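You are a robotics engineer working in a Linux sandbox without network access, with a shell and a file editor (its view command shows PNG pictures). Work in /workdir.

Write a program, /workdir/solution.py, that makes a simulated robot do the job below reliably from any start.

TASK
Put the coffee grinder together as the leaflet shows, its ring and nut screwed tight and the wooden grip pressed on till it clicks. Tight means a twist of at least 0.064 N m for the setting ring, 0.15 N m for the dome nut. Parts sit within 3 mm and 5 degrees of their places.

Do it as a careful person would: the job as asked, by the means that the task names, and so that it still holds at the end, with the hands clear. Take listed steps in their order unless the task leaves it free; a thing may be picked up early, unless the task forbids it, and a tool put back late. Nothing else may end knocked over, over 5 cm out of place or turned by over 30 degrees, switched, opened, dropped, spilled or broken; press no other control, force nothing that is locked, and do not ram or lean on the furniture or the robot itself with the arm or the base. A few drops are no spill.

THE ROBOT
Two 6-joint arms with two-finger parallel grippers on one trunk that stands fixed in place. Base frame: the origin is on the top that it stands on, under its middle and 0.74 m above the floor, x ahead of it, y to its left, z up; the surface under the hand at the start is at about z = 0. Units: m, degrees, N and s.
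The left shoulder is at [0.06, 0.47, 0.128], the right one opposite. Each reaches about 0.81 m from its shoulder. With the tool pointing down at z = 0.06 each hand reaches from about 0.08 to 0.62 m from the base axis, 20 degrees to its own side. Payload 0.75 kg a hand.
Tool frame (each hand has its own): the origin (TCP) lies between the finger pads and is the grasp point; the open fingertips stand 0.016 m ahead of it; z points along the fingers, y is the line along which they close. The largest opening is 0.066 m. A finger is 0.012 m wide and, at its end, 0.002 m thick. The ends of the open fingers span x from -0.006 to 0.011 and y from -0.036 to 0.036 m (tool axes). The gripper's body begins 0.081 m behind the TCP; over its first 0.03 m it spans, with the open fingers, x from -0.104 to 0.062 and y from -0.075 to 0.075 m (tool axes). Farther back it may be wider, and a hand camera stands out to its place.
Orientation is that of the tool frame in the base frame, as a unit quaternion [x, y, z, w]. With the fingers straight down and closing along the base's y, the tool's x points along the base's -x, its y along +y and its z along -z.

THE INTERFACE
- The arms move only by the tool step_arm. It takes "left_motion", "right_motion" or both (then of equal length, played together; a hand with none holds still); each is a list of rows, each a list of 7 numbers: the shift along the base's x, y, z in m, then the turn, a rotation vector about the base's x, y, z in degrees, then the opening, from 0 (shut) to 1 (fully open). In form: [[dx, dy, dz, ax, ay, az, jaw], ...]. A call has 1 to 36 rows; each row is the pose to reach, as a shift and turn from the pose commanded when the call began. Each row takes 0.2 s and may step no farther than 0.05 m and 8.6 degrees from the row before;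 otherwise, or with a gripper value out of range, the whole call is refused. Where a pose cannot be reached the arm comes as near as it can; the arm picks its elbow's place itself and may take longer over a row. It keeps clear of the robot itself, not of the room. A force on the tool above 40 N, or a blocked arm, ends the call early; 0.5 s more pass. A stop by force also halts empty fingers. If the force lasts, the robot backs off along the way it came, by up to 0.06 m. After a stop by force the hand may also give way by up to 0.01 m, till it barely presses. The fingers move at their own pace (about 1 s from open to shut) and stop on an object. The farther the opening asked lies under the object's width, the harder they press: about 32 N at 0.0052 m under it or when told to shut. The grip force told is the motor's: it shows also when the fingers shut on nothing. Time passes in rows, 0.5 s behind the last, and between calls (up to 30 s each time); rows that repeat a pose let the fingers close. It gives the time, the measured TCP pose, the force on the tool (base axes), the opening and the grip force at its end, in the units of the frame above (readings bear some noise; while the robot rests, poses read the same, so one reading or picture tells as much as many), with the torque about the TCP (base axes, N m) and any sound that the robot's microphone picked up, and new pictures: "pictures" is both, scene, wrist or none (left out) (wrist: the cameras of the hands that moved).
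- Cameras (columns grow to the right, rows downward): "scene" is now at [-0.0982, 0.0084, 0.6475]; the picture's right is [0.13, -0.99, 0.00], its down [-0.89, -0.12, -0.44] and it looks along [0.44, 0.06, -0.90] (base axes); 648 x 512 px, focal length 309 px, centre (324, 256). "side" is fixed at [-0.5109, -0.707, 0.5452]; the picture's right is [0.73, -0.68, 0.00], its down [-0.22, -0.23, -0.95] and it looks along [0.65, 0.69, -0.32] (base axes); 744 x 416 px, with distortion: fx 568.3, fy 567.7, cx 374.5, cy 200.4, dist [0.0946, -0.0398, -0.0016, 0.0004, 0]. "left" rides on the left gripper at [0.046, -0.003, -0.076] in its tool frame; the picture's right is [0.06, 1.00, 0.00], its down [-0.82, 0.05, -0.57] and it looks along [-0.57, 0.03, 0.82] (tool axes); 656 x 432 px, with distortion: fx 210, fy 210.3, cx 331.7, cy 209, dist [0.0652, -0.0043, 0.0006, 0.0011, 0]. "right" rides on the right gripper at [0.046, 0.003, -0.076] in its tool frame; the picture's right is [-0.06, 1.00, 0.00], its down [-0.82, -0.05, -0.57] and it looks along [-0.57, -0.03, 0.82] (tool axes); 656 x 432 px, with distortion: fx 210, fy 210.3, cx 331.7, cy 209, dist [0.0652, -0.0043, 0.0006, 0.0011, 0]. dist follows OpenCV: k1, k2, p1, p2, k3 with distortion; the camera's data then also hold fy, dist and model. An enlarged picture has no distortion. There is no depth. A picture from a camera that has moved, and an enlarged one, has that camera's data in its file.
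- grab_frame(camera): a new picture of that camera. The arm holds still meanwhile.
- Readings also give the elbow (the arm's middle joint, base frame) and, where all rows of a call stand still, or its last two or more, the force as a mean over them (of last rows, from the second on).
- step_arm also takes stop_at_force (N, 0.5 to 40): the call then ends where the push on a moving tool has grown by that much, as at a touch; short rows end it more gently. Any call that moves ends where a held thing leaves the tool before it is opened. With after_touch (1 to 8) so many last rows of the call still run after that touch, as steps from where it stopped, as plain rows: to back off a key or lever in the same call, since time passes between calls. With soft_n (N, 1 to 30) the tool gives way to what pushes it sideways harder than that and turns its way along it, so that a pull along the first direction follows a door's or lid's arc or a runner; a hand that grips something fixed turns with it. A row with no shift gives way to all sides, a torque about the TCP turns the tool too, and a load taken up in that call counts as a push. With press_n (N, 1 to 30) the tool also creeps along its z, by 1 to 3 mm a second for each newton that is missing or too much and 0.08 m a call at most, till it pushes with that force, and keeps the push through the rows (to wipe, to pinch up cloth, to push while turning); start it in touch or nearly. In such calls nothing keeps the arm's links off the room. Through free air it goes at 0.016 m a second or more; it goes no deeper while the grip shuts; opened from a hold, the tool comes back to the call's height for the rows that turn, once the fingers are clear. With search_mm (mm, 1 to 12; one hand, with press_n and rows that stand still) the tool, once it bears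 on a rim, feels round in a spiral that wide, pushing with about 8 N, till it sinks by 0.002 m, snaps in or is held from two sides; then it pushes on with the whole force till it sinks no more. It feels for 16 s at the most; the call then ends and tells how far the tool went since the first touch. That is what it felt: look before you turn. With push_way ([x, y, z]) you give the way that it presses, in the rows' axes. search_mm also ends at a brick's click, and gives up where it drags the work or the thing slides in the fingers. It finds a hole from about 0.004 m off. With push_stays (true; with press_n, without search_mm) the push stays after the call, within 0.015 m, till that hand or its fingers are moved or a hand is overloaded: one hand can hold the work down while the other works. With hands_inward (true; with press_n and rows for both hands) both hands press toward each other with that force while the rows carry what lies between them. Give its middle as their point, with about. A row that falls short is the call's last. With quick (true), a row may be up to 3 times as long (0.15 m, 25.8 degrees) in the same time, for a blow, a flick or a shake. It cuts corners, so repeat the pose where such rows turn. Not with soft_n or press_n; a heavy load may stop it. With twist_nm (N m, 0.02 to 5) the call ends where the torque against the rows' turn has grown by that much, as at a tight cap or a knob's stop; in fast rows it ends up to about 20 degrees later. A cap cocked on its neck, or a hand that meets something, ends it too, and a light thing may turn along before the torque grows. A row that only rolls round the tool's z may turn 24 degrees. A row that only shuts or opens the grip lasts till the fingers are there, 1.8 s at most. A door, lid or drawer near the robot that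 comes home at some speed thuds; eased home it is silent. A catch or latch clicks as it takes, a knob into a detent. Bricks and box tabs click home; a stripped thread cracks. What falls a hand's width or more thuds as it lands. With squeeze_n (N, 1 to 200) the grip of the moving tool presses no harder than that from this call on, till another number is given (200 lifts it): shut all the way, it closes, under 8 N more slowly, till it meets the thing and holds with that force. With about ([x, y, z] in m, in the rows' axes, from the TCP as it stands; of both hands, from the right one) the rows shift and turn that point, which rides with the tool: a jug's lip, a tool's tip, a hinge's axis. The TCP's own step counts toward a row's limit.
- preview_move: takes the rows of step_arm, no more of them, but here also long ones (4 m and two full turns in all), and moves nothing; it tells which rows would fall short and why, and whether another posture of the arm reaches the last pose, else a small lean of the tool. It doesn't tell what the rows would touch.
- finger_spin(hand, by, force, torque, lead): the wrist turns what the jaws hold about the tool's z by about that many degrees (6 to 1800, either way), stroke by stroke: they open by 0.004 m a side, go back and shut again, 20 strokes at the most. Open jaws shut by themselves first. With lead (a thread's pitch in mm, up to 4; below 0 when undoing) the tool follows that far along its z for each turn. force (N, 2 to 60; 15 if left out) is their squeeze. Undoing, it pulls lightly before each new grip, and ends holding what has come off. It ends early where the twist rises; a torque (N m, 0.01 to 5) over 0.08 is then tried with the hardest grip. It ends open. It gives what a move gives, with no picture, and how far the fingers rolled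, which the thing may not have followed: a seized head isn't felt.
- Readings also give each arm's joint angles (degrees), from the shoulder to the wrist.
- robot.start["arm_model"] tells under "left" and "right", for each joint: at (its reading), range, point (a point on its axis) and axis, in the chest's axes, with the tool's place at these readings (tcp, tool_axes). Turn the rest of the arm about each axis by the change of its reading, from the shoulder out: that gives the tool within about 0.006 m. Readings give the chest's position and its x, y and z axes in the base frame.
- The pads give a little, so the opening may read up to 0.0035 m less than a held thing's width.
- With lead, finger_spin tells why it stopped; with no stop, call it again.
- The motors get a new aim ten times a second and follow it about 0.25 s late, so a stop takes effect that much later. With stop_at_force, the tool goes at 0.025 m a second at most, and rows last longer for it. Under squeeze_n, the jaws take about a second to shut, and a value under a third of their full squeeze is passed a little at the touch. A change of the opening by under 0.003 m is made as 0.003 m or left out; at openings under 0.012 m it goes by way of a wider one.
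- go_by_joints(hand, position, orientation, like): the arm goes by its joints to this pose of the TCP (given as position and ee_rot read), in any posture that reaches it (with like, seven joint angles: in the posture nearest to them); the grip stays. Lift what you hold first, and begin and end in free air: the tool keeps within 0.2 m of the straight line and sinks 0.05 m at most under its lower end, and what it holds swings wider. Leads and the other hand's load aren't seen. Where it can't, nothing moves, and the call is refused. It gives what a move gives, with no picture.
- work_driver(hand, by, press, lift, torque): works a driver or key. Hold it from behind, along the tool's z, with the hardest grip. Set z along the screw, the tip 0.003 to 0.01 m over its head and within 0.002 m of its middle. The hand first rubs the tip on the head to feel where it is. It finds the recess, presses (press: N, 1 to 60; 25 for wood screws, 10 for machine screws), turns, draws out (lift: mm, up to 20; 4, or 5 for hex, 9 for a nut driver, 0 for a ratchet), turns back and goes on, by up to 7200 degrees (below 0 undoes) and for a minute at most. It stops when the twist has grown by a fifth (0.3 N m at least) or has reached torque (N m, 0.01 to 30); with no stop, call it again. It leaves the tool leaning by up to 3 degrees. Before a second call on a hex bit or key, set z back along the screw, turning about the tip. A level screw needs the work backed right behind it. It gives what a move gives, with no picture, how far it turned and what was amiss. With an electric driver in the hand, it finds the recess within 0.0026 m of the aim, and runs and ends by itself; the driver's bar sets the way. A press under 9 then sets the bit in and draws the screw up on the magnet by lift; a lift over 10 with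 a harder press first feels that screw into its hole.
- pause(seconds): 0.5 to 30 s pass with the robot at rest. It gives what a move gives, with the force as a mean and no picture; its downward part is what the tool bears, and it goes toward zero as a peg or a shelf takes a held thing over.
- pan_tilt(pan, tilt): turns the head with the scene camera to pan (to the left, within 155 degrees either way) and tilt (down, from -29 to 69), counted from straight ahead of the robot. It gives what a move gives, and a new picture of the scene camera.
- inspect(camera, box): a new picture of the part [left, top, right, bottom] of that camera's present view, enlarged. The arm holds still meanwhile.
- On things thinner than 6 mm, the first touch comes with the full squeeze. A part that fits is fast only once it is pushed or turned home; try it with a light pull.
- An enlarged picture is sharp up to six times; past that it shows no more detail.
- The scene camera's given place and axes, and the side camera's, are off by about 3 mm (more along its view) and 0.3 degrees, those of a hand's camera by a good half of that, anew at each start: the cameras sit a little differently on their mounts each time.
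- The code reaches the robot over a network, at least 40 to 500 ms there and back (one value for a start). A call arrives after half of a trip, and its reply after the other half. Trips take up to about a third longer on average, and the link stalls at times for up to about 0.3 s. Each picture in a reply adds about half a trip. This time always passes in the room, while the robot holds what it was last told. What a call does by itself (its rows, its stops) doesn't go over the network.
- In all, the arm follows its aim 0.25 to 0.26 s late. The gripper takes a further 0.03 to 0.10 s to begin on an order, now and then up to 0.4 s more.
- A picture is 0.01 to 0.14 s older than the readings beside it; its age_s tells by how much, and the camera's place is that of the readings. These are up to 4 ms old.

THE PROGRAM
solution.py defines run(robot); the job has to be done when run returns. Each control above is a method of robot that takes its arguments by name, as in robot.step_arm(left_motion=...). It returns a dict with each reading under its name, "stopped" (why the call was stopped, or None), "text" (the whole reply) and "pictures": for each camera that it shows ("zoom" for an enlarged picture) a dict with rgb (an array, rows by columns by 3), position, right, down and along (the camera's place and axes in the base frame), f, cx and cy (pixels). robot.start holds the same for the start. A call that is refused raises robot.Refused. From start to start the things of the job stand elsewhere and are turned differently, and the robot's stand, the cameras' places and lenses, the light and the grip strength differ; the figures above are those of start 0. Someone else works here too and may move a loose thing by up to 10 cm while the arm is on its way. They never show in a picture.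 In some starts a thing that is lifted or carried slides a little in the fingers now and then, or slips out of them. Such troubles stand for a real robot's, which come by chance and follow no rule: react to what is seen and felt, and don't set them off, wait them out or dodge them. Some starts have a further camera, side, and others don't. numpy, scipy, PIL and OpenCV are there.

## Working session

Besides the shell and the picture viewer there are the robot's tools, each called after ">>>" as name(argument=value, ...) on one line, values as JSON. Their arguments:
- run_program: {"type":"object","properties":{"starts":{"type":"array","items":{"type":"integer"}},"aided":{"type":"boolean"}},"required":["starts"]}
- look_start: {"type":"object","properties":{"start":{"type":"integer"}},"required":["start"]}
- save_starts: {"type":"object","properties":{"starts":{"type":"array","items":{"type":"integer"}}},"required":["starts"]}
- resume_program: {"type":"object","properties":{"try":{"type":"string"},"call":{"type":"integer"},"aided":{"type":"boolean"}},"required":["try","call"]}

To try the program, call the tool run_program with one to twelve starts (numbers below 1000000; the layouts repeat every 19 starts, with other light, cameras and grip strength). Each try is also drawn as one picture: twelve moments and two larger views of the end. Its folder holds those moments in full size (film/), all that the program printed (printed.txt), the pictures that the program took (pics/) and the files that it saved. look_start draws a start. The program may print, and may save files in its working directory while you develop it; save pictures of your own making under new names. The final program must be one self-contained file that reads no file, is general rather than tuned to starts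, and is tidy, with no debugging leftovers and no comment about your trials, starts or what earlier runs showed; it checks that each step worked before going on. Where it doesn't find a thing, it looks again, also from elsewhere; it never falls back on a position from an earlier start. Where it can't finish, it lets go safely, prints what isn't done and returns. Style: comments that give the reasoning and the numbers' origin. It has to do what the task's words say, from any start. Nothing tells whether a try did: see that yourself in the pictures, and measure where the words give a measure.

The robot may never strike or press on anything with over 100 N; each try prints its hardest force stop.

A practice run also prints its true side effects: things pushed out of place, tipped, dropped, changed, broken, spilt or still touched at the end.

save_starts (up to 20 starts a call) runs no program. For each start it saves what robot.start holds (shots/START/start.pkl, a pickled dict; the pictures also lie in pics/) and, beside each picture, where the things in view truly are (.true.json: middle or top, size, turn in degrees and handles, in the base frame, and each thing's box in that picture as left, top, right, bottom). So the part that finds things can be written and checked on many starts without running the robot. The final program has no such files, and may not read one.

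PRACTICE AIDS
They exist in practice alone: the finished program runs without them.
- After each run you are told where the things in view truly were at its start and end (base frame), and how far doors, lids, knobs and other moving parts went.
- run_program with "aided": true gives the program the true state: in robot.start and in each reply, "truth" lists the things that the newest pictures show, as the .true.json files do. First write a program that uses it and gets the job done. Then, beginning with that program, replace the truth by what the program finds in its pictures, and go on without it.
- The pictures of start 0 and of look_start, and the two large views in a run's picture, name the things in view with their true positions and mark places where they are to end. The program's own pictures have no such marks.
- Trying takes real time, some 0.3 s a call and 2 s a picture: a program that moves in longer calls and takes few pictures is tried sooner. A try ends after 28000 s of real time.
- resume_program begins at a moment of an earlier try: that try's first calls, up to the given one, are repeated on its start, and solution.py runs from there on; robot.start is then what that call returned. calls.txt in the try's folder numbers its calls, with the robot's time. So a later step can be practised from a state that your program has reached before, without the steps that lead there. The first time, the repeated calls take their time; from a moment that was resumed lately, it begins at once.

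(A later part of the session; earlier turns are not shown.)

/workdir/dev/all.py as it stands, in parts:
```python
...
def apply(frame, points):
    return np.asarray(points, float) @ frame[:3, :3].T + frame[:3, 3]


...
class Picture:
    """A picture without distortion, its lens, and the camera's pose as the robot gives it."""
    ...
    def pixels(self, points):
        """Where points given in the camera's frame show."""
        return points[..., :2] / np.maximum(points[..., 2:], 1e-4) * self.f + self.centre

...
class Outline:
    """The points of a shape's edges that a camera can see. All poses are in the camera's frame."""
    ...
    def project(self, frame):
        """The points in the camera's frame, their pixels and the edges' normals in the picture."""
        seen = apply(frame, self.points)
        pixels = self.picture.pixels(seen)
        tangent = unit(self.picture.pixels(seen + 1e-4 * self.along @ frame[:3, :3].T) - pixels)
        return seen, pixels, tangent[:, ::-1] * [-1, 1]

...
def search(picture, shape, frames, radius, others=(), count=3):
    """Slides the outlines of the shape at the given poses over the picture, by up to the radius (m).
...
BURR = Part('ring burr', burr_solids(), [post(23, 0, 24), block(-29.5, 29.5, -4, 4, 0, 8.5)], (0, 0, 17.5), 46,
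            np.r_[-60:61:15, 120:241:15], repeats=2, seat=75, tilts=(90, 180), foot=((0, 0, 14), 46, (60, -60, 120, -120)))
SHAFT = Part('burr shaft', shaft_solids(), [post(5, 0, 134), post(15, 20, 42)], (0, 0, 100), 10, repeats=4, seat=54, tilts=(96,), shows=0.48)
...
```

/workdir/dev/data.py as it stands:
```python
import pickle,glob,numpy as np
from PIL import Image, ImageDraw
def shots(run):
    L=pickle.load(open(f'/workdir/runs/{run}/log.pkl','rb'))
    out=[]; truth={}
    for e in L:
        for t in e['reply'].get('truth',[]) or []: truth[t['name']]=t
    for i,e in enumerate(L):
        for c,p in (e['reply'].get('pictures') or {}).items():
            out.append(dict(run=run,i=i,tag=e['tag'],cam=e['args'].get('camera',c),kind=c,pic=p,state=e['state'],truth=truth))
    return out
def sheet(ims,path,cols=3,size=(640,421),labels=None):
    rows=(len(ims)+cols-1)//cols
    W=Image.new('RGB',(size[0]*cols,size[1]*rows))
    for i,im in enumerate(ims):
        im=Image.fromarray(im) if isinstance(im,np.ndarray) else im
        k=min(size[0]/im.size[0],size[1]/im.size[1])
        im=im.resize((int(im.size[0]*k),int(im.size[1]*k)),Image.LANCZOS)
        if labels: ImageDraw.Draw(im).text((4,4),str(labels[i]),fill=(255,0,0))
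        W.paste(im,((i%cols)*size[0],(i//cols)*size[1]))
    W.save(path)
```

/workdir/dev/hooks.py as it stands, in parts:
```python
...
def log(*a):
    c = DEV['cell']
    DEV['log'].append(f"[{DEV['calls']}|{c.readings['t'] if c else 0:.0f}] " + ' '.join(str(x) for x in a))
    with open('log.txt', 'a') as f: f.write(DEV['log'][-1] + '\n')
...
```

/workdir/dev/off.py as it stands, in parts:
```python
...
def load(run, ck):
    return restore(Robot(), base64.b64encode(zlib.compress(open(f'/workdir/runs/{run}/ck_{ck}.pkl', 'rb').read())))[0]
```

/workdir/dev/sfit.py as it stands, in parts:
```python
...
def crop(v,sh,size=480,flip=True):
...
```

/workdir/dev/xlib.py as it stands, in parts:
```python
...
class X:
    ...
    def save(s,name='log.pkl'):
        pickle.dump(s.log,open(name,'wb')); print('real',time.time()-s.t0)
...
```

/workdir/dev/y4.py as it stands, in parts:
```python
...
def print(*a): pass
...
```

```bash
cd /workdir/dev; cat lq.sh; awk '/===== shaft in/{f=1} f' ../runs/033_start104/log.txt | cut -c1-190 | head -150
```

```text
#!/bin/bash
# lq.sh RUN 'from' [lines]  : brief log without moves
awk -v p="$2" 'index($0,p){f=1} f' /workdir/runs/$1/log.txt | grep -v "  move \|checkpoint\|-- back_off\|-- put_down\|-- survey\|-- look_closely\|-- accept\|fit scene .* 0\.[6-9].* chi [0-9] sd [0-2]" | cut -c1-${W:-150} | head -${3:-40}
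[138|227] ===== shaft in
[138|227] -- put_on burr shaft ring burr
[138|227] -- close_on right hand burr shaft
[138|227]    grasp lean 30 facing 35
[140|236]   move l n=28 at [238.  675.1 301.2] miss [-0.5  0.5  0.8] [0.1 0.  0.1] F [0.7, 0.8, -1.0] w 54.0
[142|244]   move r n=27 at [ 428.9 -162.5  172.5] miss [-2.1 -0.9  0.5] [0.2 0.  0.1] F [-2.5, -0.5, -1.5] w 26.0
[143|244]   fit right burr shaft 0.52 chi 4 sd 1.9 d [1.4 0.1 0.5] [ 0.1 -0.1  0.7] f0143_8_r_shaft.jpg
[144|246]   move r n=2 at [ 430.3 -161.7  150. ] miss [-0.4 -0.7  0.1] [ 0.1  0.1 -0. ] F [-0.4, -0.2, 0.4] w 26.0
[145|246]   fit right burr shaft 0.60 chi 4 sd 0.4 d [-0.3  0.1  0.1] [-0.1 -0.7  0.6] f0145_9_r_shaft.jpg
[146|248]   move r n=4 at [ 430.1 -162.1  111.9] miss [-0.5 -0.8 -1. ] [-0.1  0.2 -0.2] F [-1.6, -1.3, -1.8] w 26.0
[147|249] burr shaft: believed [ 431.5 -161.3    7.9] yaw -86.7 lean 0.4 | true(147) [ 429. -164.    8.] yaw -86.0 tilt 0 top 0.142
[148|251]   move r n=4 at [ 428.9 -161.3  141.1] miss [-1.   0.9 -2.9] [-0.4  0.2  0.1] F [0.0, 0.7, -1.8] w 9.2
[149|251]   fit right burr shaft 0.61 chi 1 sd 4.4 d [ 0.9  0.6 -0.9] [-0.  -1.7  1.4] f0149_0_r_shaft.jpg
[150|256]   move r n=13 at [212.8 126.9 215.4] miss [-0.5 -1.2 -2.5] [-0.2  0.1  0.2] F [-2.6, -7.6, -5.8] w 9.2
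[151|256]   fit right burr shaft 0.58 chi 1 sd 3.2 d [-0.   0.9  1. ] [-0.9  2.9 -1.4] f0151_1_r_shaft.jpg
[152|256]   fit right grinder body 0.94 chi 1 sd 0.6 d [ 0.3  0.2 -0. ] [ 0.  -0.1 -0. ] f0152_2_r_body.jpg
[153|256]   fit right ring burr 0.83 chi 1 sd 0.4 d [ 0.   0.1 -0.3] [-0.2  0.2 -0.1] f0153_3_r_burr.jpg
[154|256]   fit scene burr shaft 0.28 chi 1 sd 0.5 d [ 0.3 -0.4 -0.3] [ 0.1 -0.5 -0.1] f0154_4_s_shaft.jpg
[155|258]   move r n=1 at [213.1 128.3 213.4] miss [-0.2 -0.3  3.7] [ 0.1 -0.1  0. ] F [-3.9, -10.5, -6.8] w 9.2
[156|260]   move r n=3 at [212.9 130.2 182.8] miss [-0.4  1.7 -3.8] [-0.4  0.1 -0.1] F [-0.1, -1.7, -2.1] w 9.2
[157|261]   move r n=1 at [213.  129.4 184.7] miss [-0.3  0.8 -2. ] [-0.1  0.  -0.2] F [-0.6, 0.0, -2.3] w 9.2
[158|262]   move r n=1 at [214.5 127.5 183.7] miss [ 1.2 -1.  -2.8] [-0.5  0.1  0. ] F [-0.5, -4.1, -3.9] w 9.2
[159|264]   move r n=1 at [214.7 128.3 184.6] miss [ 1.4 -0.2 -2. ] [-0.2 -0.1  0.1] F [-1.4, -5.8, -4.2] w 9.2
[160|265]   move r n=1 at [213.2 128.5 187.4] miss [-0.1 -0.1  0.7] [ 0.1 -0.1 -0. ] F [2.0, 6.4, -0.2] w 9.2
[160|265] -- lower right hand
[161|266]   move r n=1 at [212.7 127.4 183.2] miss [-0.6 -1.1  0.9] [-0.3 -0.1  0.3] F [-2.7, -8.3, -5.7] w 9.2
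[162|268]   move r n=1 at [212.5 127.9 178.9] miss [-0.8 -0.7  1.5] [ 0.2  0.  -0.1] F [-2.3, -7.5, -4.7] w 9.2
[163|269]   move r n=2 at [213.4 130.8 178.5] miss [-0.   2.   5.9] [ 0.9 -0.1 -0.2] F [1.0, 5.1, 3.0] w 9.2
[163|269]    lowered to 22.1
[164|269]   fit right burr shaft 0.61 chi 2 sd 3.2 d [-0.8 -2.4 -5.8] [ 3.2  0.7 -0.8] f0164_5_r_shaft.jpg
[165|271]   move r n=2 at [212.8 128.4 185.9] miss [-0.6 -0.9  1.4] [-0.1  0.1  0. ] F [-2.3, -7.1, -4.9] w 9.2
[166|271]   fit right burr shaft 0.55 chi 1 sd 3.2 d [-0.1 -2.2 -4.6] [ 2.7  0.3 -0.2] f0166_6_r_shaft.jpg
[167|271]   fit right grinder body 0.96 chi 1 sd 0.6 d [-0.4  0.1 -0.2] [-0.  -0.1 -0. ] f0167_7_r_body.jpg
[168|271]   fit right ring burr 0.81 chi 1 sd 0.4 d [ 0.  -0.  -0.3] [-0.1  0.1  0. ] f0168_8_r_burr.jpg
[169|271]   fit scene burr shaft 0.33 chi 2 sd 0.5 d [-0.6  0.1  0.2] [-0.2  0.4 -0.1] f0169_9_s_shaft.jpg
[170|273]   move r n=1 at [212.9 128.7 184.6] miss [-0.9 -0.5 -0.4] [ 0.  -0.1  0.2] F [-2.2, -6.0, -3.7] w 9.2
[171|275]   move r n=1 at [212.6 129.6 181.3] miss [-1.1  0.5 -3.6] [-0.5  0.3 -0.1] F [1.2, 4.8, -1.6] w 9.2
[172|276]   move r n=1 at [213.9 127.9 185.1] miss [ 0.1 -1.2  0.1] [-0.1 -0.3 -0.1] F [0.2, 2.1, -1.1] w 9.2
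[173|278]   move r n=1 at [214.3 129.  183.1] miss [ 0.6 -0.1 -1.8] [-0.3  0.2 -0.1] F [1.0, 1.7, -0.8] w 9.2
[174|279]   move r n=1 at [212.9 128.7 184.9] miss [-0.8 -0.4 -0.1] [0.  0.1 0.1] F [-0.9, -2.3, -2.8] w 9.2
[174|279] -- lower right hand
[175|280]   move r n=1 at [213.  129.9 181.4] miss [-0.7  0.8  1.6] [-0.2  0.1  0.2] F [-1.9, -5.9, -4.7] w 9.2
[176|282]   move r n=2 at [213.6 129.8 178.9] miss [-0.2  0.5  3.9] [ 0.6 -0.   0.1] F [-0.6, 0.6, -2.9] w 9.2
[177|284]   move r n=2 at [214.  131.8 178.5] miss [0.2 2.4 8.3] [ 1.3 -0.  -0.1] F [0.1, 4.6, 3.7] w 9.2
[177|284]    lowered to 22.0
[178|284]   fit right burr shaft 0.56 chi 0 sd 3.2 d [-0.3  1.   1.1] [-0.8  1.2 -0.6] f0178_0_r_shaft.jpg
[179|286]   move r n=2 at [213.1 130.  184. ] miss [-0.7  0.7 -0.5] [ 0.   0.2 -0.1] F [-0.4, -1.6, -3.6] w 9.2
[180|286]   fit right burr shaft 0.53 chi 0 sd 3.2 d [-0.2  0.1 -0.1] [-0.  -0.9  0.2] f0180_1_r_shaft.jpg
[181|286]   fit right grinder body 0.94 chi 0 sd 0.6 d [-0.1 -0.1  0.1] [ 0. -0. -0.] f0181_2_r_body.jpg
[182|286]   fit right ring burr 0.82 chi 0 sd 0.3 d [-0.1 -0.1 -0. ] [0. 0. 0.] f0182_3_r_burr.jpg
[183|286]   fit scene burr shaft 0.41 chi 0 sd 0.5 d [-0.1 -0.1  0.1] [-0.   0.3  0.2] f0183_4_s_shaft.jpg
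[184|287]   move r n=1 at [216.  129.2 184.2] miss [ 0.6 -0.1 -0.2] [ 0.1  0.2 -0. ] F [-0.9, -2.0, -2.9] w 9.2
[184|287] -- lower right hand
[185|289]   move r n=1 at [215.1 129.5 179. ] miss [-0.3  0.2 -0.2] [-0.1  0.1  0. ] F [-2.3, -5.8, -5.1] w 9.2
[186|290]   move r n=1 at [215.6 130.7 178.8] miss [0.1 1.3 4.4] [ 0.6 -0.2 -0. ] F [1.2, 2.7, 0.9] w 9.2
[187|292]   move r n=2 at [214.8 132.7 178.4] miss [-0.7  3.2  8.9] [ 1.4 -0.4  0.2] F [1.6, 5.0, 5.1] w 9.2
[187|292]    lowered to 22.6
[188|292]   fit right burr shaft 0.55 chi 1 sd 3.2 d [-1.2 -0.8 -3.2] [ 1.6  0.5 -0.9] f0188_5_r_shaft.jpg
[189|294]   move r n=2 at [214.8 129.4 184.3] miss [-0.6 -0.5 -0.2] [-0.   0.1 -0.1] F [-0.1, -0.1, -2.1] w 9.2
[190|294]   fit right burr shaft 0.53 chi 0 sd 3.2 d [-0.2 -0.1 -0.4] [-0.1 -0.9  0.2] f0190_6_r_shaft.jpg
[191|294]   fit right grinder body 0.89 chi 0 sd 0.6 d [ 0.1 -0.1 -0.1] [ 0. -0. -0.] f0191_7_r_body.jpg
[192|294]   fit right ring burr 0.85 chi 2 sd 0.3 d [-0.2  0.2  0.4] [0.1 0.  0. ] f0192_8_r_burr.jpg
[193|294]   fit scene burr shaft 0.44 chi 3 sd 0.5 d [0.6 0.3 0.4] [-0.2  0.6 -0.7] f0193_9_s_shaft.jpg
[194|296]   move r n=1 at [213.8 131.7 183.5] miss [ 0.6 -0.1 -0.9] [ 0.1 -0.  -0.2] F [1.0, 3.3, -0.3] w 9.2
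[195|297]   move r n=1 at [214.  132.6 186.3] miss [0.8 0.8 1.9] [ 0.3 -0.1  0.3] F [2.2, 4.5, 0.6] w 9.2
[196|298]   move r n=1 at [212.9 131.  181.9] miss [-0.2 -0.8 -2.4] [-0.3  0.2 -0.3] F [0.4, 2.4, -2.4] w 9.2
[197|300]   move r n=1 at [213.  131.2 182.8] miss [-0.1 -0.6 -1.6] [-0.   0.1 -0.4] F [1.1, 2.5, -0.6] w 9.2
[198|301]   move r n=1 at [212.4 131.1 183.1] miss [-0.7 -0.7 -1.2] [-0.3  0.   0.2] F [1.9, 4.6, -0.8] w 9.2
[198|301] -- lower right hand
[199|303]   move r n=1 at [212.6 131.4 179.3] miss [-0.5 -0.4  1.3] [-0.1  0.   0.1] F [0.3, 2.2, -0.7] w 9.2
[200|304]   move r n=2 at [213.5 132.1 178.6] miss [0.3 0.2 5.4] [ 0.6  0.1 -0.2] F [0.5, 1.4, 0.7] w 9.2
[200|304]    lowered to 23.1
[201|304]   fit right burr shaft 0.61 chi 1 sd 3.2 d [ 1.3 -1.  -2.8] [ 1.7 -1.7  1.3] f0201_0_r_shaft.jpg
[202|306]   move r n=1 at [213.9 130.8 187.3] miss [ 0.8 -0.9  2.6] [ 0.3 -0.1 -0.1] F [-0.1, -0.6, -2.6] w 9.2
[203|306]   fit right burr shaft 0.54 chi 0 sd 3.2 d [-0.1  0.2  0.6] [-0.3 -0.8  0.2] f0203_1_r_shaft.jpg
[204|306]   fit right grinder body 0.92 chi 0 sd 0.6 d [ 0.2  0.  -0.1] [-0. -0. -0.] f0204_2_r_body.jpg
[205|306]   fit right ring burr 0.84 chi 1 sd 0.3 d [-0.1  0.2  0.2] [ 0.  0. -0.] f0205_3_r_burr.jpg
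[206|306]   fit scene burr shaft 0.48 chi 2 sd 0.5 d [0.5 0.4 0.3] [-0.1  0.5 -0.6] f0206_4_s_shaft.jpg
[207|308]   move r n=1 at [214.2 126.6 187.4] miss [ 1.3 -1.4  2.4] [-0.  -0.2 -0.1] F [-1.4, -6.7, -4.4] w 9.2
[208|309]   move r n=1 at [212.4 127.8 183.8] miss [-0.5 -0.2 -1.1] [-0.3 -0.   0. ] F [-2.0, -4.9, -5.0] w 9.2
[209|311]   move r n=1 at [213.1 128.5 185.3] miss [0.2 0.4 0.3] [0.1 0.1 0.1] F [-0.1, 2.9, -1.4] w 9.2
[209|311] -- lower right hand
[210|312]   move r n=1 at [213.1 128.9 181.9] miss [0.2 0.8 1.6] [ 0.3 -0.   0. ] F [0.8, 2.6, -0.5] w 9.2
[211|314]   move r n=2 at [213.1 129.5 178.2] miss [0.2 1.4 2.8] [ 0.7  0.1 -0.1] F [-0.7, -0.4, -0.4] w 9.2
[212|315]   move r n=2 at [213.6 130.5 177.9] miss [0.6 2.4 7.3] [ 1.3 -0.  -0.2] F [1.8, 5.2, 3.7] w 9.2
[212|315]    lowered to 22.0
[213|315]   fit right burr shaft 0.61 chi 1 sd 3.2 d [ 0.5 -1.5 -3.4] [1.7 0.2 0.3] f0213_5_r_shaft.jpg
[214|317]   move r n=2 at [213.1 129.8 187.3] miss [0.2 1.1 3.3] [ 0.6  0.1 -0.1] F [1.7, 7.3, 0.8] w 9.2
[214|317] TROUBLE the burr shaft does not go down onto its seat
[214|317] -- back_off
[215|319]   move r n=3 at [213.5 130.8 212.7] miss [0.4 1.  0.8] [ 0.3 -0.2  0. ] F [0.3, 1.9, -2.1] w 9.2
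[217|337]   move r n=31 at [ 230.  -679.2  302.3] miss [-0.9  2.1  4. ] [-0.9 -1.1 -0.1] F [0.2, -0.5, -1.0] w 9.2
[217|337] -- survey
[220|338]   fit scene grinder body 0.85 chi 1 sd 1.1 d [-0.4  0.1  0.4] [ 0. -0. -0.] f0220_6_s_body.jpg
[221|338]   fit scene parts board 0.77 chi 0 sd 0.9 d [ 0.3  0.4 -0.2] [0.  0.1 0.2] f0221_7_s_board.jpg
[222|338]   fit scene copper hopper 0.83 chi 0 sd 0.9 d [ 0.   0.  -0.3] [ 0. -0.  0.] f0222_8_s_hopper.jpg
[223|338]   fit scene star washer 0.69 chi 0 sd 0.9 d [ 0.3  0.3 -0.2] [ 0.1  0.  -0. ] f0223_9_s_washer.jpg
[224|338]   fit scene crank 0.88 chi 0 sd 1.1 d [-0.  -0.  -0.1] [ 0. -0. -0.] f0224_0_s_crank.jpg
[225|338]   fit scene wooden grip 0.92 chi 0 sd 0.9 d [-0.  -0.1 -0.1] [-0.  -0.1 -0.1] f0225_1_s_grip.jpg
[226|338]   fit scene dome nut 0.88 chi 0 sd 0.9 d [ 0. -0.  0.] [-0.   0.8  1.2] f0226_2_s_nut.jpg
[227|338]   fit scene setting ring 0.80 chi 0 sd 0.9 d [-0. -0.  0.] [-0.  -0.4 -0.7] f0227_3_s_ring.jpg
[228|338]   fit scene spacer 0.84 chi 0 sd 0.9 d [0.  0.  0.1] [ 0.  -1.1 -1.7] f0228_4_s_spacer.jpg
[229|338]   fit scene spring 0.90 chi 0 sd 0.9 d [-0.1  0.  -0. ] [0.  0.4 0.7] f0229_5_s_spring.jpg
[229|338] -- put_down
[229|338] -- set_down right hand
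[231|358]   move r n=37 at [ 430.  -160.9  170.4] miss [-0.   1.5  9.7] [ 1.4 -0.4  0.1] F [-1.3, -0.7, -1.2] w 9.2
[232|358]   fit right burr shaft 0.60 chi 1 sd 3.2 d [-0.4  0.9  0.5] [-0.1  3.2 -1.1] f0232_6_r_shaft.jpg
[233|360]   move r n=3 at [ 429.4 -162.3  132.9] miss [-0.2  0.  -4.8] [-0.2  0.5  0.2] F [-1.7, -0.9, -1.9] w 9.2
[234|361]   move r n=1 at [ 430.5 -160.9  135.5] miss [ 0.8  1.3 -2.3] [0.2 0.1 0.2] F [1.3, 1.5, -1.9] w 9.2
[235|363]   move r n=1 at [ 430.  -161.9  135.5] miss [ 0.3  0.4 -2.3] [-0.   0.1 -0.1] F [4.8, 5.5, -0.2] w 9.2
[236|364]   move r n=1 at [ 429.3 -162.5  133.9] miss [-0.3 -0.2 -3.8] [-0.2  0.3 -0.1] F [2.4, 2.9, -0.6] w 9.2
[237|366]   move r n=1 at [ 430.2 -161.9  136.3] miss [ 0.5  0.4 -1.5] [ 0.   0.2 -0. ] F [4.5, 6.6, 0.3] w 9.2
[238|367]   move r n=1 at [ 428.6 -162.3  134.5] miss [-1.   0.  -3.3] [-0.4  0.2  0.1] F [0.0, -0.6, -2.8] w 9.2
[239|368]   move r n=1 at [ 429.3 -161.9  137. ] miss [-0.4  0.4 -0.8] [-0.2  0.2  0.2] F [4.2, 5.4, 0.4] w 9.2
[239|368] -- lower right hand
[240|370]   move r n=1 at [ 430.3 -161.5  132.2] miss [0.5 0.7 0.2] [0.  0.  0.4] F [-1.2, -0.8, -3.2] w 9.2
[241|371]   move r n=1 at [ 430.6 -161.4  132.1] miss [0.8 0.9 5. ] [ 0.1 -0.1  0.3] F [2.1, 5.1, 4.0] w 9.2
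[241|371]    lowered to 22.3
[243|375]   move r n=3 at [ 431.  -162.1  167.1] miss [ 0.4 -0.4  0.2] [-0.2 -0.1  0.3] F [-2.7, -3.4, -1.9] w 19.2
[244|375]   fit right burr shaft 0.13 chi 1 sd 1.0 d [0.9 0.1 0.2] [ 0.  -0.   0.1] f0244_7_r_shaft.jpg
[244|375] TROUBLE the burr shaft did not stay where it was put
[244|375] -- back_off
[246|385]   move r n=37 at [ 231.2 -685.6  298.5] miss [-1.1  1.3  1.2] [-0.5  0.1  0.1] F [0.0, -0.3, -1.5] w 19.2
[246|385] -- survey
[249|386]   fit scene grinder body 0.84 chi 0 sd 1.0 d [-0.  -0.   0.2] [ 0.  0. -0.] f0249_8_s_body.jpg
[250|386]   fit scene parts board 0.75 chi 0 sd 0.9 d [0.  0.1 0. ] [ 0. -0.  0.] f0250_9_s_board.jpg
[251|386]   fit scene copper hopper 0.82 chi 0 sd 0.9 d [ 0.   0.  -0.2] [ 0. -0.  0.] f0251_0_s_hopper.jpg
[252|386]   fit scene star washer 0.69 chi 0 sd 0.9 d [ 0.1  0.  -0. ] [0.1 0.3 0.4] f0252_1_s_washer.jpg
[253|386]   fit scene crank 0.89 chi 0 sd 1.1 d [-0. -0. -0.] [ 0. -0.  0.] f0253_2_s_crank.jpg
[254|386]   fit scene wooden grip 0.91 chi 0 sd 0.9 d [-0.   0.  -0.1] [-0.   0.1  0.2] f0254_3_s_grip.jpg
[255|386]   fit scene dome nut 0.88 chi 0 sd 0.9 d [-0.  0. -0.] [-0.   0.4  0.7] f0255_4_s_nut.jpg
[256|386]   fit scene setting ring 0.82 chi 0 sd 0.9 d [ 0. -0. -0.] [-0.  -0.1 -0.1] f0256_5_s_ring.jpg
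[257|386]   fit scene spacer 0.87 chi 0 sd 0.9 d [0. 0. 0.] [ 0.  -0.7 -1.1] f0257_6_s_spacer.jpg
[258|386]   fit scene spring 0.88 chi 0 sd 0.9 d [-0.  0.  0.] [0.  0.4 0.6] f0258_7_s_spring.jpg
[260|386]   fit scene burr shaft 0.62 chi 1 sd 7.4 d [-0.8 -2.9 -7.1] [ 5.1 -3.4 -1.1] f0260_8_s_shaft.jpg
[260|386]   fit scene burr shaft 0.63 chi 0 sd 7.4 d [ 1.  1. -0.] [ 8.1  2.1 -0.6] f0260_9_s_shaft.jpg
[264|386]   fit scene burr shaft 0.64 chi 1 sd 7.4 d [-0.8 -2.8 -7.1] [ 6.9 -3.  -1.1] f0264_0_s_shaft.jpg
[270|386] -- look_closely
[270|386]    place [ 429. -161.   75.] {burr shaft}
[272|403]   move r n=23 at [ 388.6 -186.7  141.5] miss [ 2.  -0.7 -3. ] [-0.3  0.2 -0.1] F [0.3, 0.2, -1.3] w 65.7
[275|409]   move r n=14 at [ 403.8 -119.5  149.3] miss [-0.8 -0.6  4.6] [ 0.1 -0.1  0. ] F [-3.5, -4.0, -2.4] w 65.7
[276|409]    again burr shaft tilt 96 0.41 -> 0.39 False
[276|409] -- look_closely
[276|409]    place [ 452. -237.   22.] {burr shaft}
[277|413]   move r n=12 at [ 404.7 -237.3   90.9] miss [ 2.2 -0.5 -1.1] [-0.2  0.2 -0.2] F [2.2, 3.2, 0.3] w 65.7
[280|421]   move r n=27 at [ 451.  -186.6   93.4] miss [-0.6  1.   1.3] [ 0.2 -0.2  0.2] F [1.0, 0.8, 0.0] w 65.7
[281|421]    again burr shaft tilt 96 0.59 -> 0.44 False
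[281|421] -- look_closely
[281|421]    place [ 433. -165.   10.] {burr shaft}
[283|431]   move r n=36 at [ 407.7 -206.9   81.3] miss [-0.3  0.3  1.3] [-0.1 -0.1 -0. ] F [0.3, 1.5, 0.0] w 65.7
```

```bash
cd /workdir/dev; cat sh.py; python3 sh.py 033_start104 f0145 f0149 f0151 f0154 f0164 f0183 f0206 f0232 f0244
```

```text
import sys,glob
from PIL import Image
from data import sheet
# sh.py run pattern...  -> pics/a.png
run=sorted(glob.glob('/workdir/runs/'+sys.argv[1]+'*'))[0]; F=[]
for p in sys.argv[2:]: F+=sorted(glob.glob(run+'/'+p+'*.jpg'),key=lambda f:f.split('/')[-1][1:])
cols=3 if len(F)<=6 else 4; size=(600,410) if cols==3 else (460,310)
sheet([Image.open(f) for f in F],'/workdir/pics/a.png',min(cols,len(F)),size,[f.split('/')[-1] for f in F])
```

View /workdir/pics/a.png

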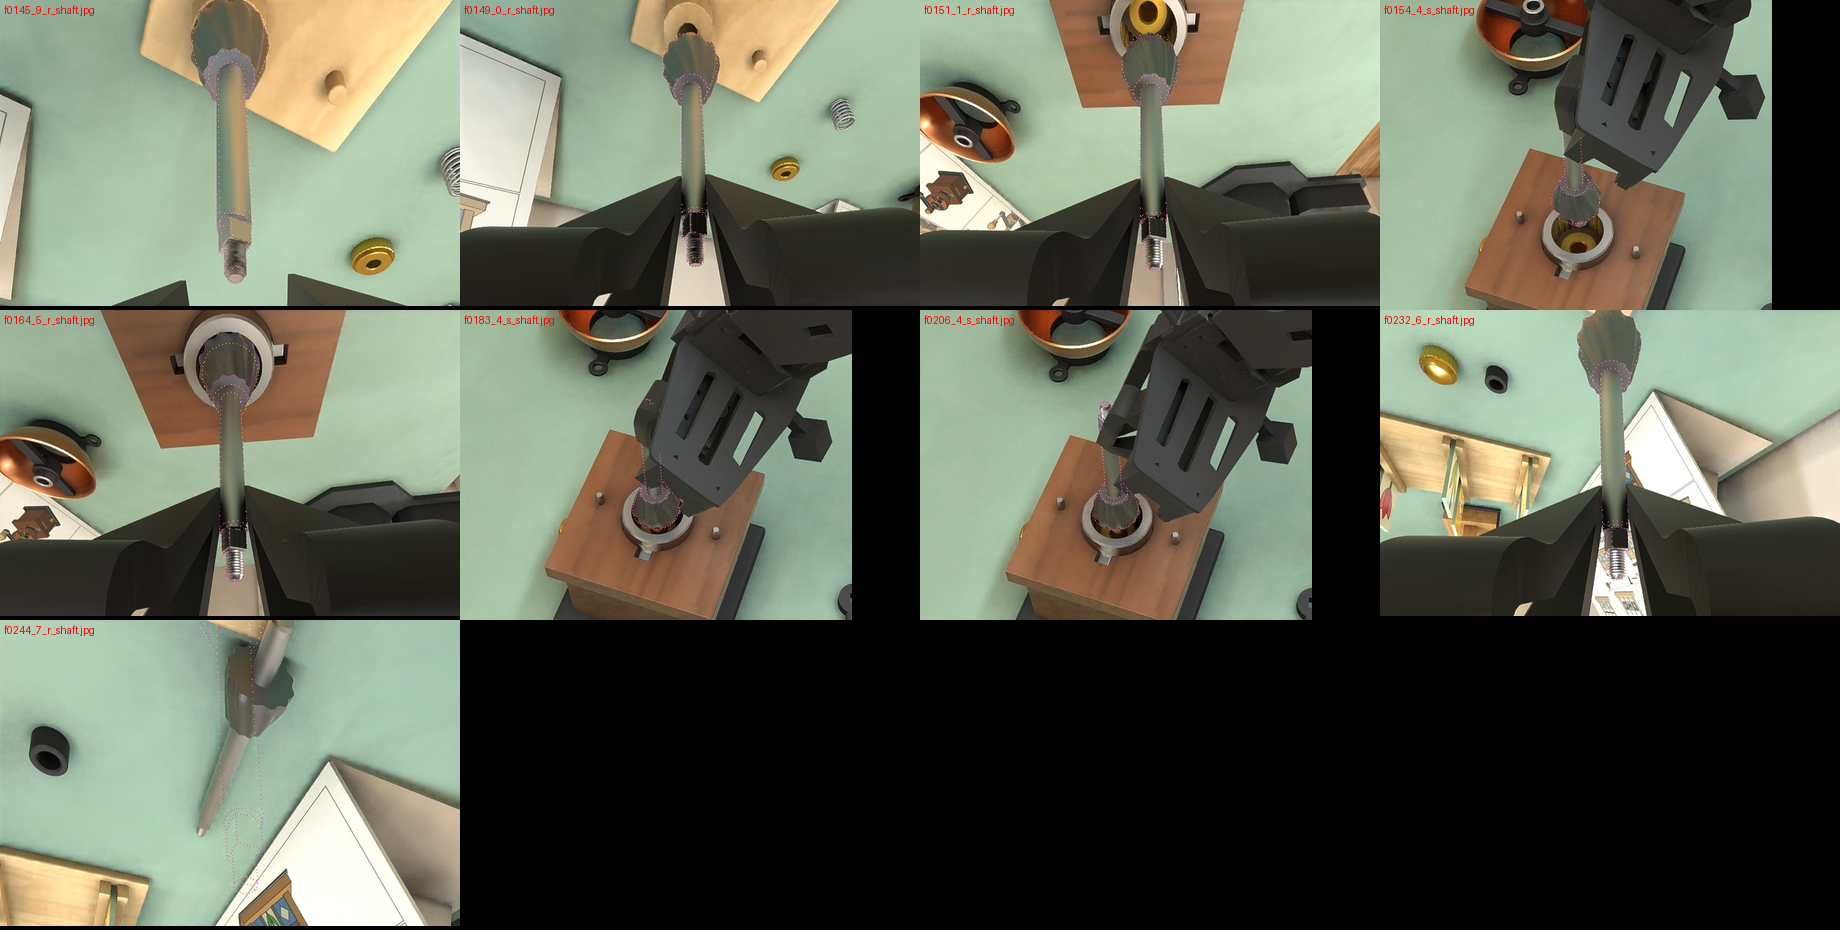

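```bash
cd /workdir/dev; python3 - <<'E'
from PIL import Image
import glob
R='/workdir/runs/033_start104/'
F=[glob.glob(R+p+'*.jpg')[0] for p in ('f0154','f0169','f0206','f0151','f0153','f0164')]
ims=[]
for f in F:
    im=Image.open(f); print(f,im.size)
    if '_s_' in f: im=im.crop((200,200,460,460)).resize((620,620),Image.LANCZOS)
    else: im=im.crop((180,0,480,300)).resize((620,620),Image.LANCZOS) if 'shaft' in f else im.resize((620,410))
    ims.append(im)
o=Image.new('RGB',(1860,1240))
for i,im in enumerate(ims): o.paste(im,(i%3*620,i//3*620))
o.save('/workdir/pics/a.png')
E
grep -h "lowered to\|grasp lean" -A0 ../runs/033_start104/log.txt | head -30; for r in ../runs/03[0-3]_start*; do echo -n "$(basename $r): "; awk '/===== shaft in/{f=1} /===== spring on/{f=0} f' $r/log.txt 2>/dev/null | grep "grasp lean\|lowered to\|fit scene burr shaft" | head -8 | sed 's/\[[0-9|]*\] *//; s/fit scene burr shaft/S/; s/ chi.*//; s/lowered to/L/; s/grasp //' | tr '\n' ';'; echo; done
```

```text
/workdir/runs/033_start104/f0154_4_s_shaft.jpg (648, 512)
/workdir/runs/033_start104/f0169_9_s_shaft.jpg (648, 512)
/workdir/runs/033_start104/f0206_4_s_shaft.jpg (648, 512)
/workdir/runs/033_start104/f0151_1_r_shaft.jpg (656, 437)
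/workdir/runs/033_start104/f0153_3_r_burr.jpg (656, 437)
/workdir/runs/033_start104/f0164_5_r_shaft.jpg (656, 437)
[54|73]    grasp lean -0 facing -84
--
[75|129]    grasp lean -15 facing -0
--
[112|192]    grasp lean -0 facing -36
--
[134|224]    lowered to 0.1
--
[138|227]    grasp lean 30 facing 35
--
[163|269]    lowered to 22.1
--
[177|284]    lowered to 22.0
--
[187|292]    lowered to 22.6
--
[200|304]    lowered to 23.1
--
[212|315]    lowered to 22.0
--
[241|371]    lowered to 22.3
--
[450|752]    grasp lean 38 facing -87
--
[464|782]    lowered to 0.0
--
[468|788]    grasp lean -35 facing 90
--
[519|864]    lowered to -3.6
030_start10: 
030_start16: 
031_start105: lean 30 facing 49;S 0.44;L 22.5;S 0.38;L 21.2;S 0.54;L 0.1;
031_start87: lean 30 facing 40;S 0.45;L 0.6;
031_start88: lean 30 facing 38;S 0.38;L 0.5;
031_start89: 
031_start90: lean 30 facing 46;S 0.51;L 1.5;
031_start91: lean 30 facing 52;S 0.38;L 0.3;
031_start93: lean 15 facing 47;S 0.57;L 1.7;
031_start94: lean 15 facing 28;S 0.50;L 25.9;S 0.48;L 0.8;
031_start95: lean 30 facing 43;S 0.47;L 0.8;
031_start96: lean 30 facing 45;S 0.34;L 21.8;S 0.29;L 0.6;
031_start98: lean 30 facing 49;S 0.35;L 0.6;
031_start99: lean 15 facing 30;S 0.46;L 1.0;
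032_start13: 
033_start100: lean 15 facing 52;S 0.39;L 21.9;S 0.22;L 21.7;S 0.37;L 22.1;S 0.23;
033_start101: lean 16 facing 27;S 0.40;L 0.6;
033_start102: lean 30 facing 11;S 0.42;L 0.0;
033_start103: lean 30 facing 47;S 0.45;L 0.2;
033_start104: lean 30 facing 35;S 0.28;L 22.1;S 0.33;L 22.0;S 0.41;L 22.6;S 0.44;
033_start106: lean 30 facing 42;S 0.39;L 21.9;S 0.26;L 0.0;
033_start108: lean 15 facing -64;S 0.44;L 21.9;S 0.43;L 0.7;
033_start109: lean 30 facing 47;S 0.46;L 21.8;S 0.48;L -0.3;
033_start111: lean 15 facing 33;S 0.40;L 22.9;S 0.41;L 2.2;
033_start112: lean 30 facing 38;S 0.42;L 22.2;S 0.45;L 1.1;
033_start116: lean 30 facing 41;S 0.38;L 0.3;
033_start117: lean 30 facing 49;S 0.38;L 20.5;S 0.49;L -0.1;
```

View /workdir/pics/a.png

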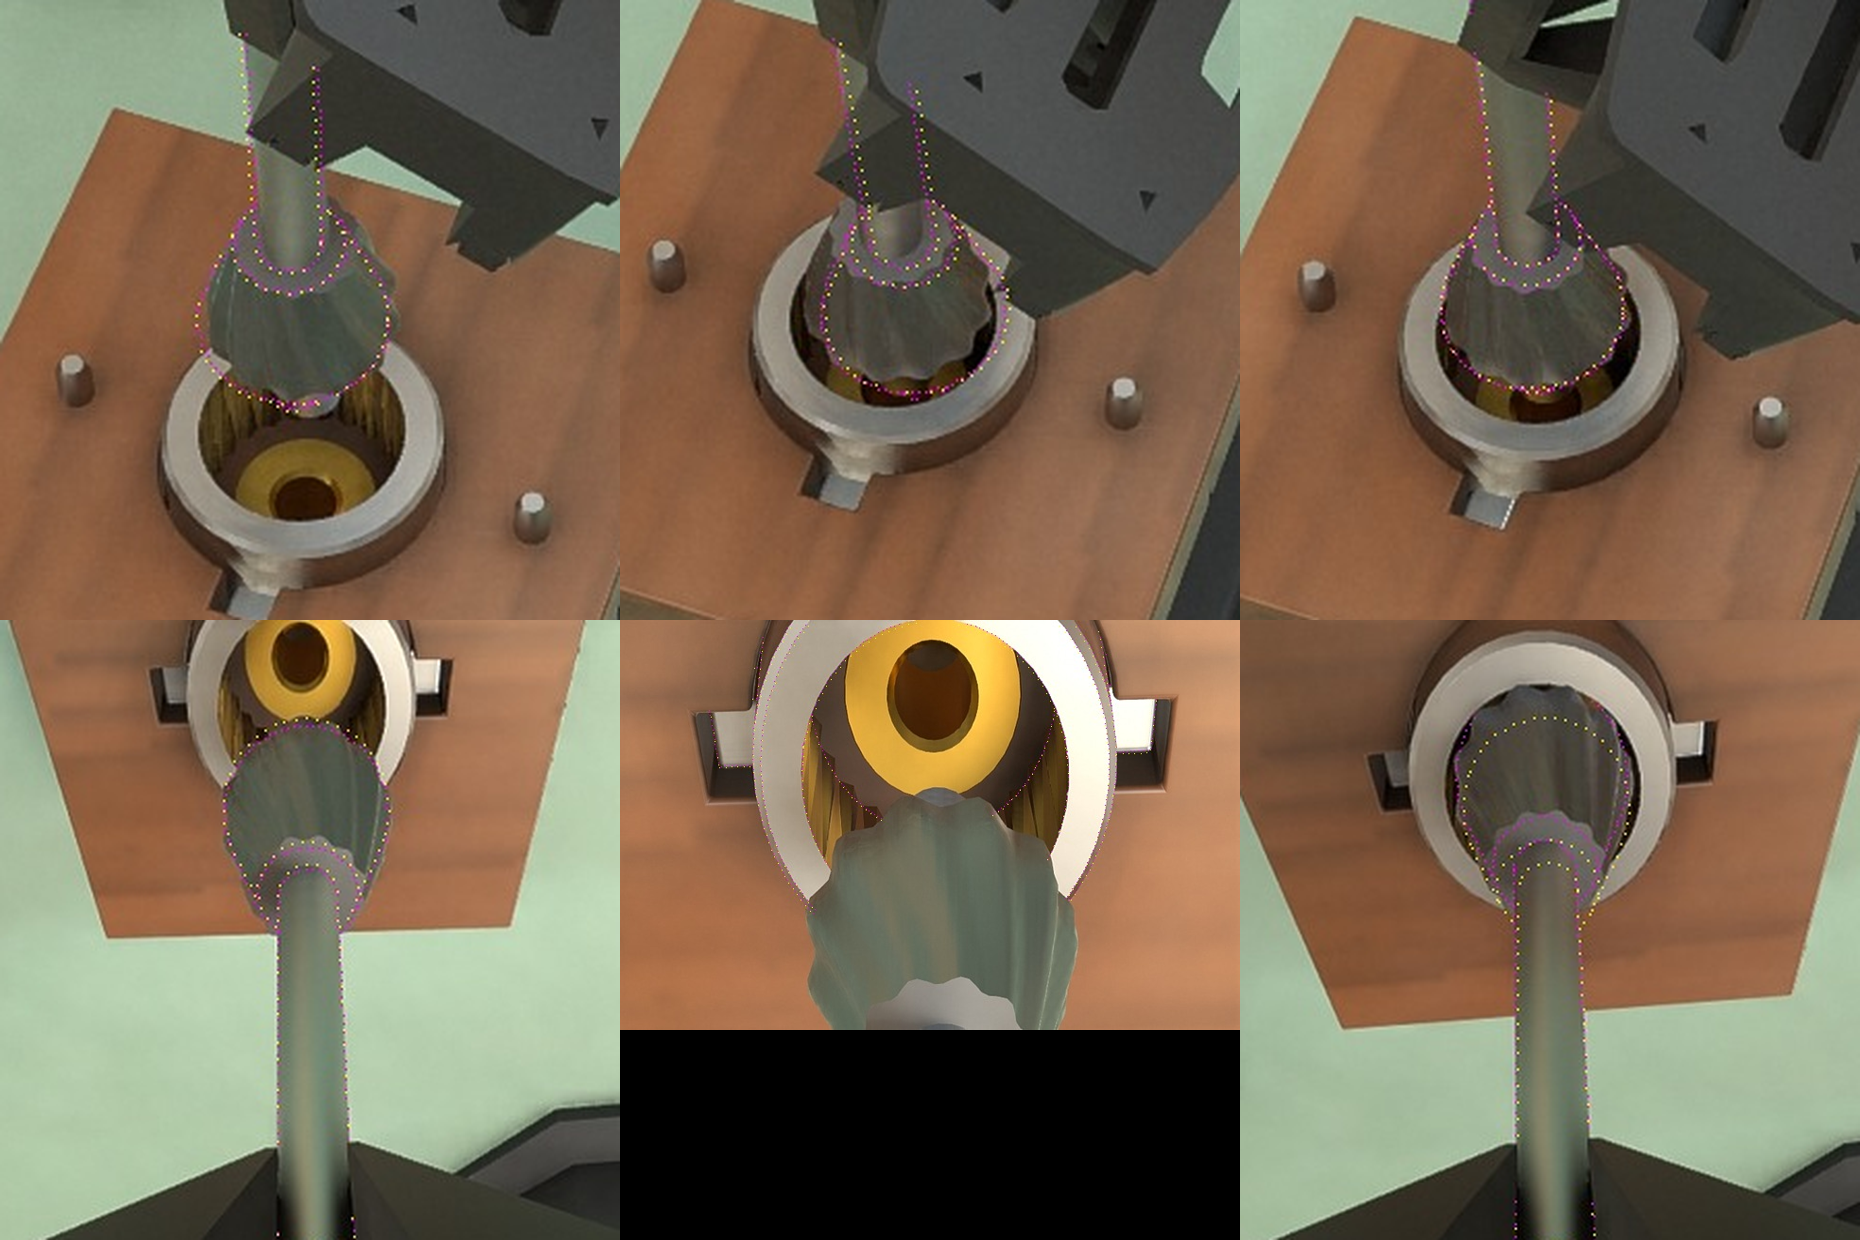

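```bash
cd /workdir/dev; cat off.py; cat > d7.py <<'E'
import glob,pickle,re
exec(''.join(open(f).read()+'\n' for f in sorted(glob.glob('/workdir/dev/src/*.py'))))
np.set_printoptions(precision=1,suppress=True,linewidth=200)
def recs(run):
    out=[]
    with open(run+'/fits.pkl','rb') as f:
        while True:
            try: r=pickle.load(f)
            except EOFError: return out
            if r['part'] in('burr shaft','ring burr'): out.append(r)
def pic(r):
    p=Picture.__new__(Picture); p.rgb=cv2.imdecode(r['jpg'],1); p.f=r['f']; p.centre=r['centre']; p.size=np.array(p.rgb.shape[1::-1]); p._slopes,p._shrunk,p._maps={},{},None; return p
S=[]
for run in sorted(glob.glob('/workdir/runs/03[13]_start*')):
    L=open(run+'/log.txt').read()
    if '===== shaft in' not in L: continue
    L=L.split('===== shaft in')[1].split('===== spring')[0].split('TROUBLE')[0].split('\n')
    R={r['name']:r for r in recs(run)}; last={}
    for l in L:
        m=re.search(r'fit (\w+) (burr shaft|ring burr).* (f\d+\S+jpg)',l)
        if m: last[('s' if m[1]=='scene' else 'h')+m[2][:4]]=R[m[3]]
        m=re.search(r'lowered to (\S+)',l)
        if m and 'sburr' in last: S.append(dict(run=run.split('/')[-1],L=float(m[1]),first=not S or S[-1]['run']!=run.split('/')[-1],**last)); last={}
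pickle.dump(S,open('/tmp/shaft.pkl','wb')); print(len(S))
from PIL import Image,ImageDraw
def crop(r,half=0.03,size=300):
    p=pic(r); c=apply(r['frame'],(0,0,0.02)); u=p.pixels(c); h=half*p.f[0]/c[2]; k=size/2/h
    im=Image.fromarray(p.rgb).transform((size,size),Image.EXTENT,(u[0]-h+.5,u[1]-h+.5,u[0]+h+.5,u[1]+h+.5),Image.BICUBIC); d=ImageDraw.Draw(im)
    for sh,fr,col in [(SHAFT.shape,r['frame'],'magenta')]+[(BURR.shape,f,'cyan') for n,f in r['others'] if n=='ring burr']:
        o=Outline(p,sh,fr,step=h/12,most=3000)
        for x,y in (o.project(fr)[1]-u+h)*k: d.rectangle((x-.5,y-.5,x+.5,y+.5),fill=col)
    return im
F=[s for s in S if s['first']]
o=Image.new('RGB',(1800,1200))
for i,s in enumerate(F[:24]):
    im=crop(s['sburr']); ImageDraw.Draw(im).text((2,2),f"{s['run']} L{s['L']}",fill='red' if s['L']>5 else 'blue'); o.paste(im,(i%6*300,i//6*300))
o.save('/workdir/pics/a.png')
E
python3 d7.py
```

```text
# offline: load source + hooks, restore a checkpoint
import sys, glob, base64, zlib, os
src = '\n\n'.join(open(f).read() for f in sorted(glob.glob('/workdir/dev/src/*.py')))
exec(compile(src, 'all.py', 'exec')); open('/workdir/dev/all.py', 'w').write(src)
os.makedirs('/tmp/off', exist_ok=True); os.chdir('/tmp/off')
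exec(open('/workdir/dev/hooks.py').read())
class Robot:
    class Refused(Exception): pass
def load(run, ck):
    return restore(Robot(), base64.b64encode(zlib.compress(open(f'/workdir/runs/{run}/ck_{ck}.pkl', 'rb').read())))[0]
41Traceback (most recent call last):
  File "/workdir/dev/d7.py", line 36, in <module>
    im=crop(s['sburr']); ImageDraw.Draw(im).text((2,2),f"{s['run']} L{s['L']}",fill='red' if s['L']>5 else 'blue'); o.paste(im,(i%6*300,i//6*300))
  File "/workdir/dev/d7.py", line 27, in crop
    p=pic(r); c=apply(r['frame'],(0,0,0.02)); u=p.pixels(c); h=half*p.f[0]/c[2]; k=size/2/h
  File "/workdir/dev/d7.py", line 12, in pic
    p=Picture.__new__(Picture); p.rgb=cv2.imdecode(r['jpg'],1); p.f=r['f']; p.centre=r['centre']; p.size=np.array(p.rgb.shape[1::-1]); p._slopes,p._shrunk,p._maps={},{},None; return p
                                      ~~~~~~~~~~~~^^^^^^^^^^^^
cv2.error: OpenCV(4.12.0) :-1: error: (-5:Bad argument) in function 'imdecode'
> Overload resolution failed:
>  - buf is not a numpy array, neither a scalar
>  - Expected Ptr<cv::UMat> for argument 'buf'
```

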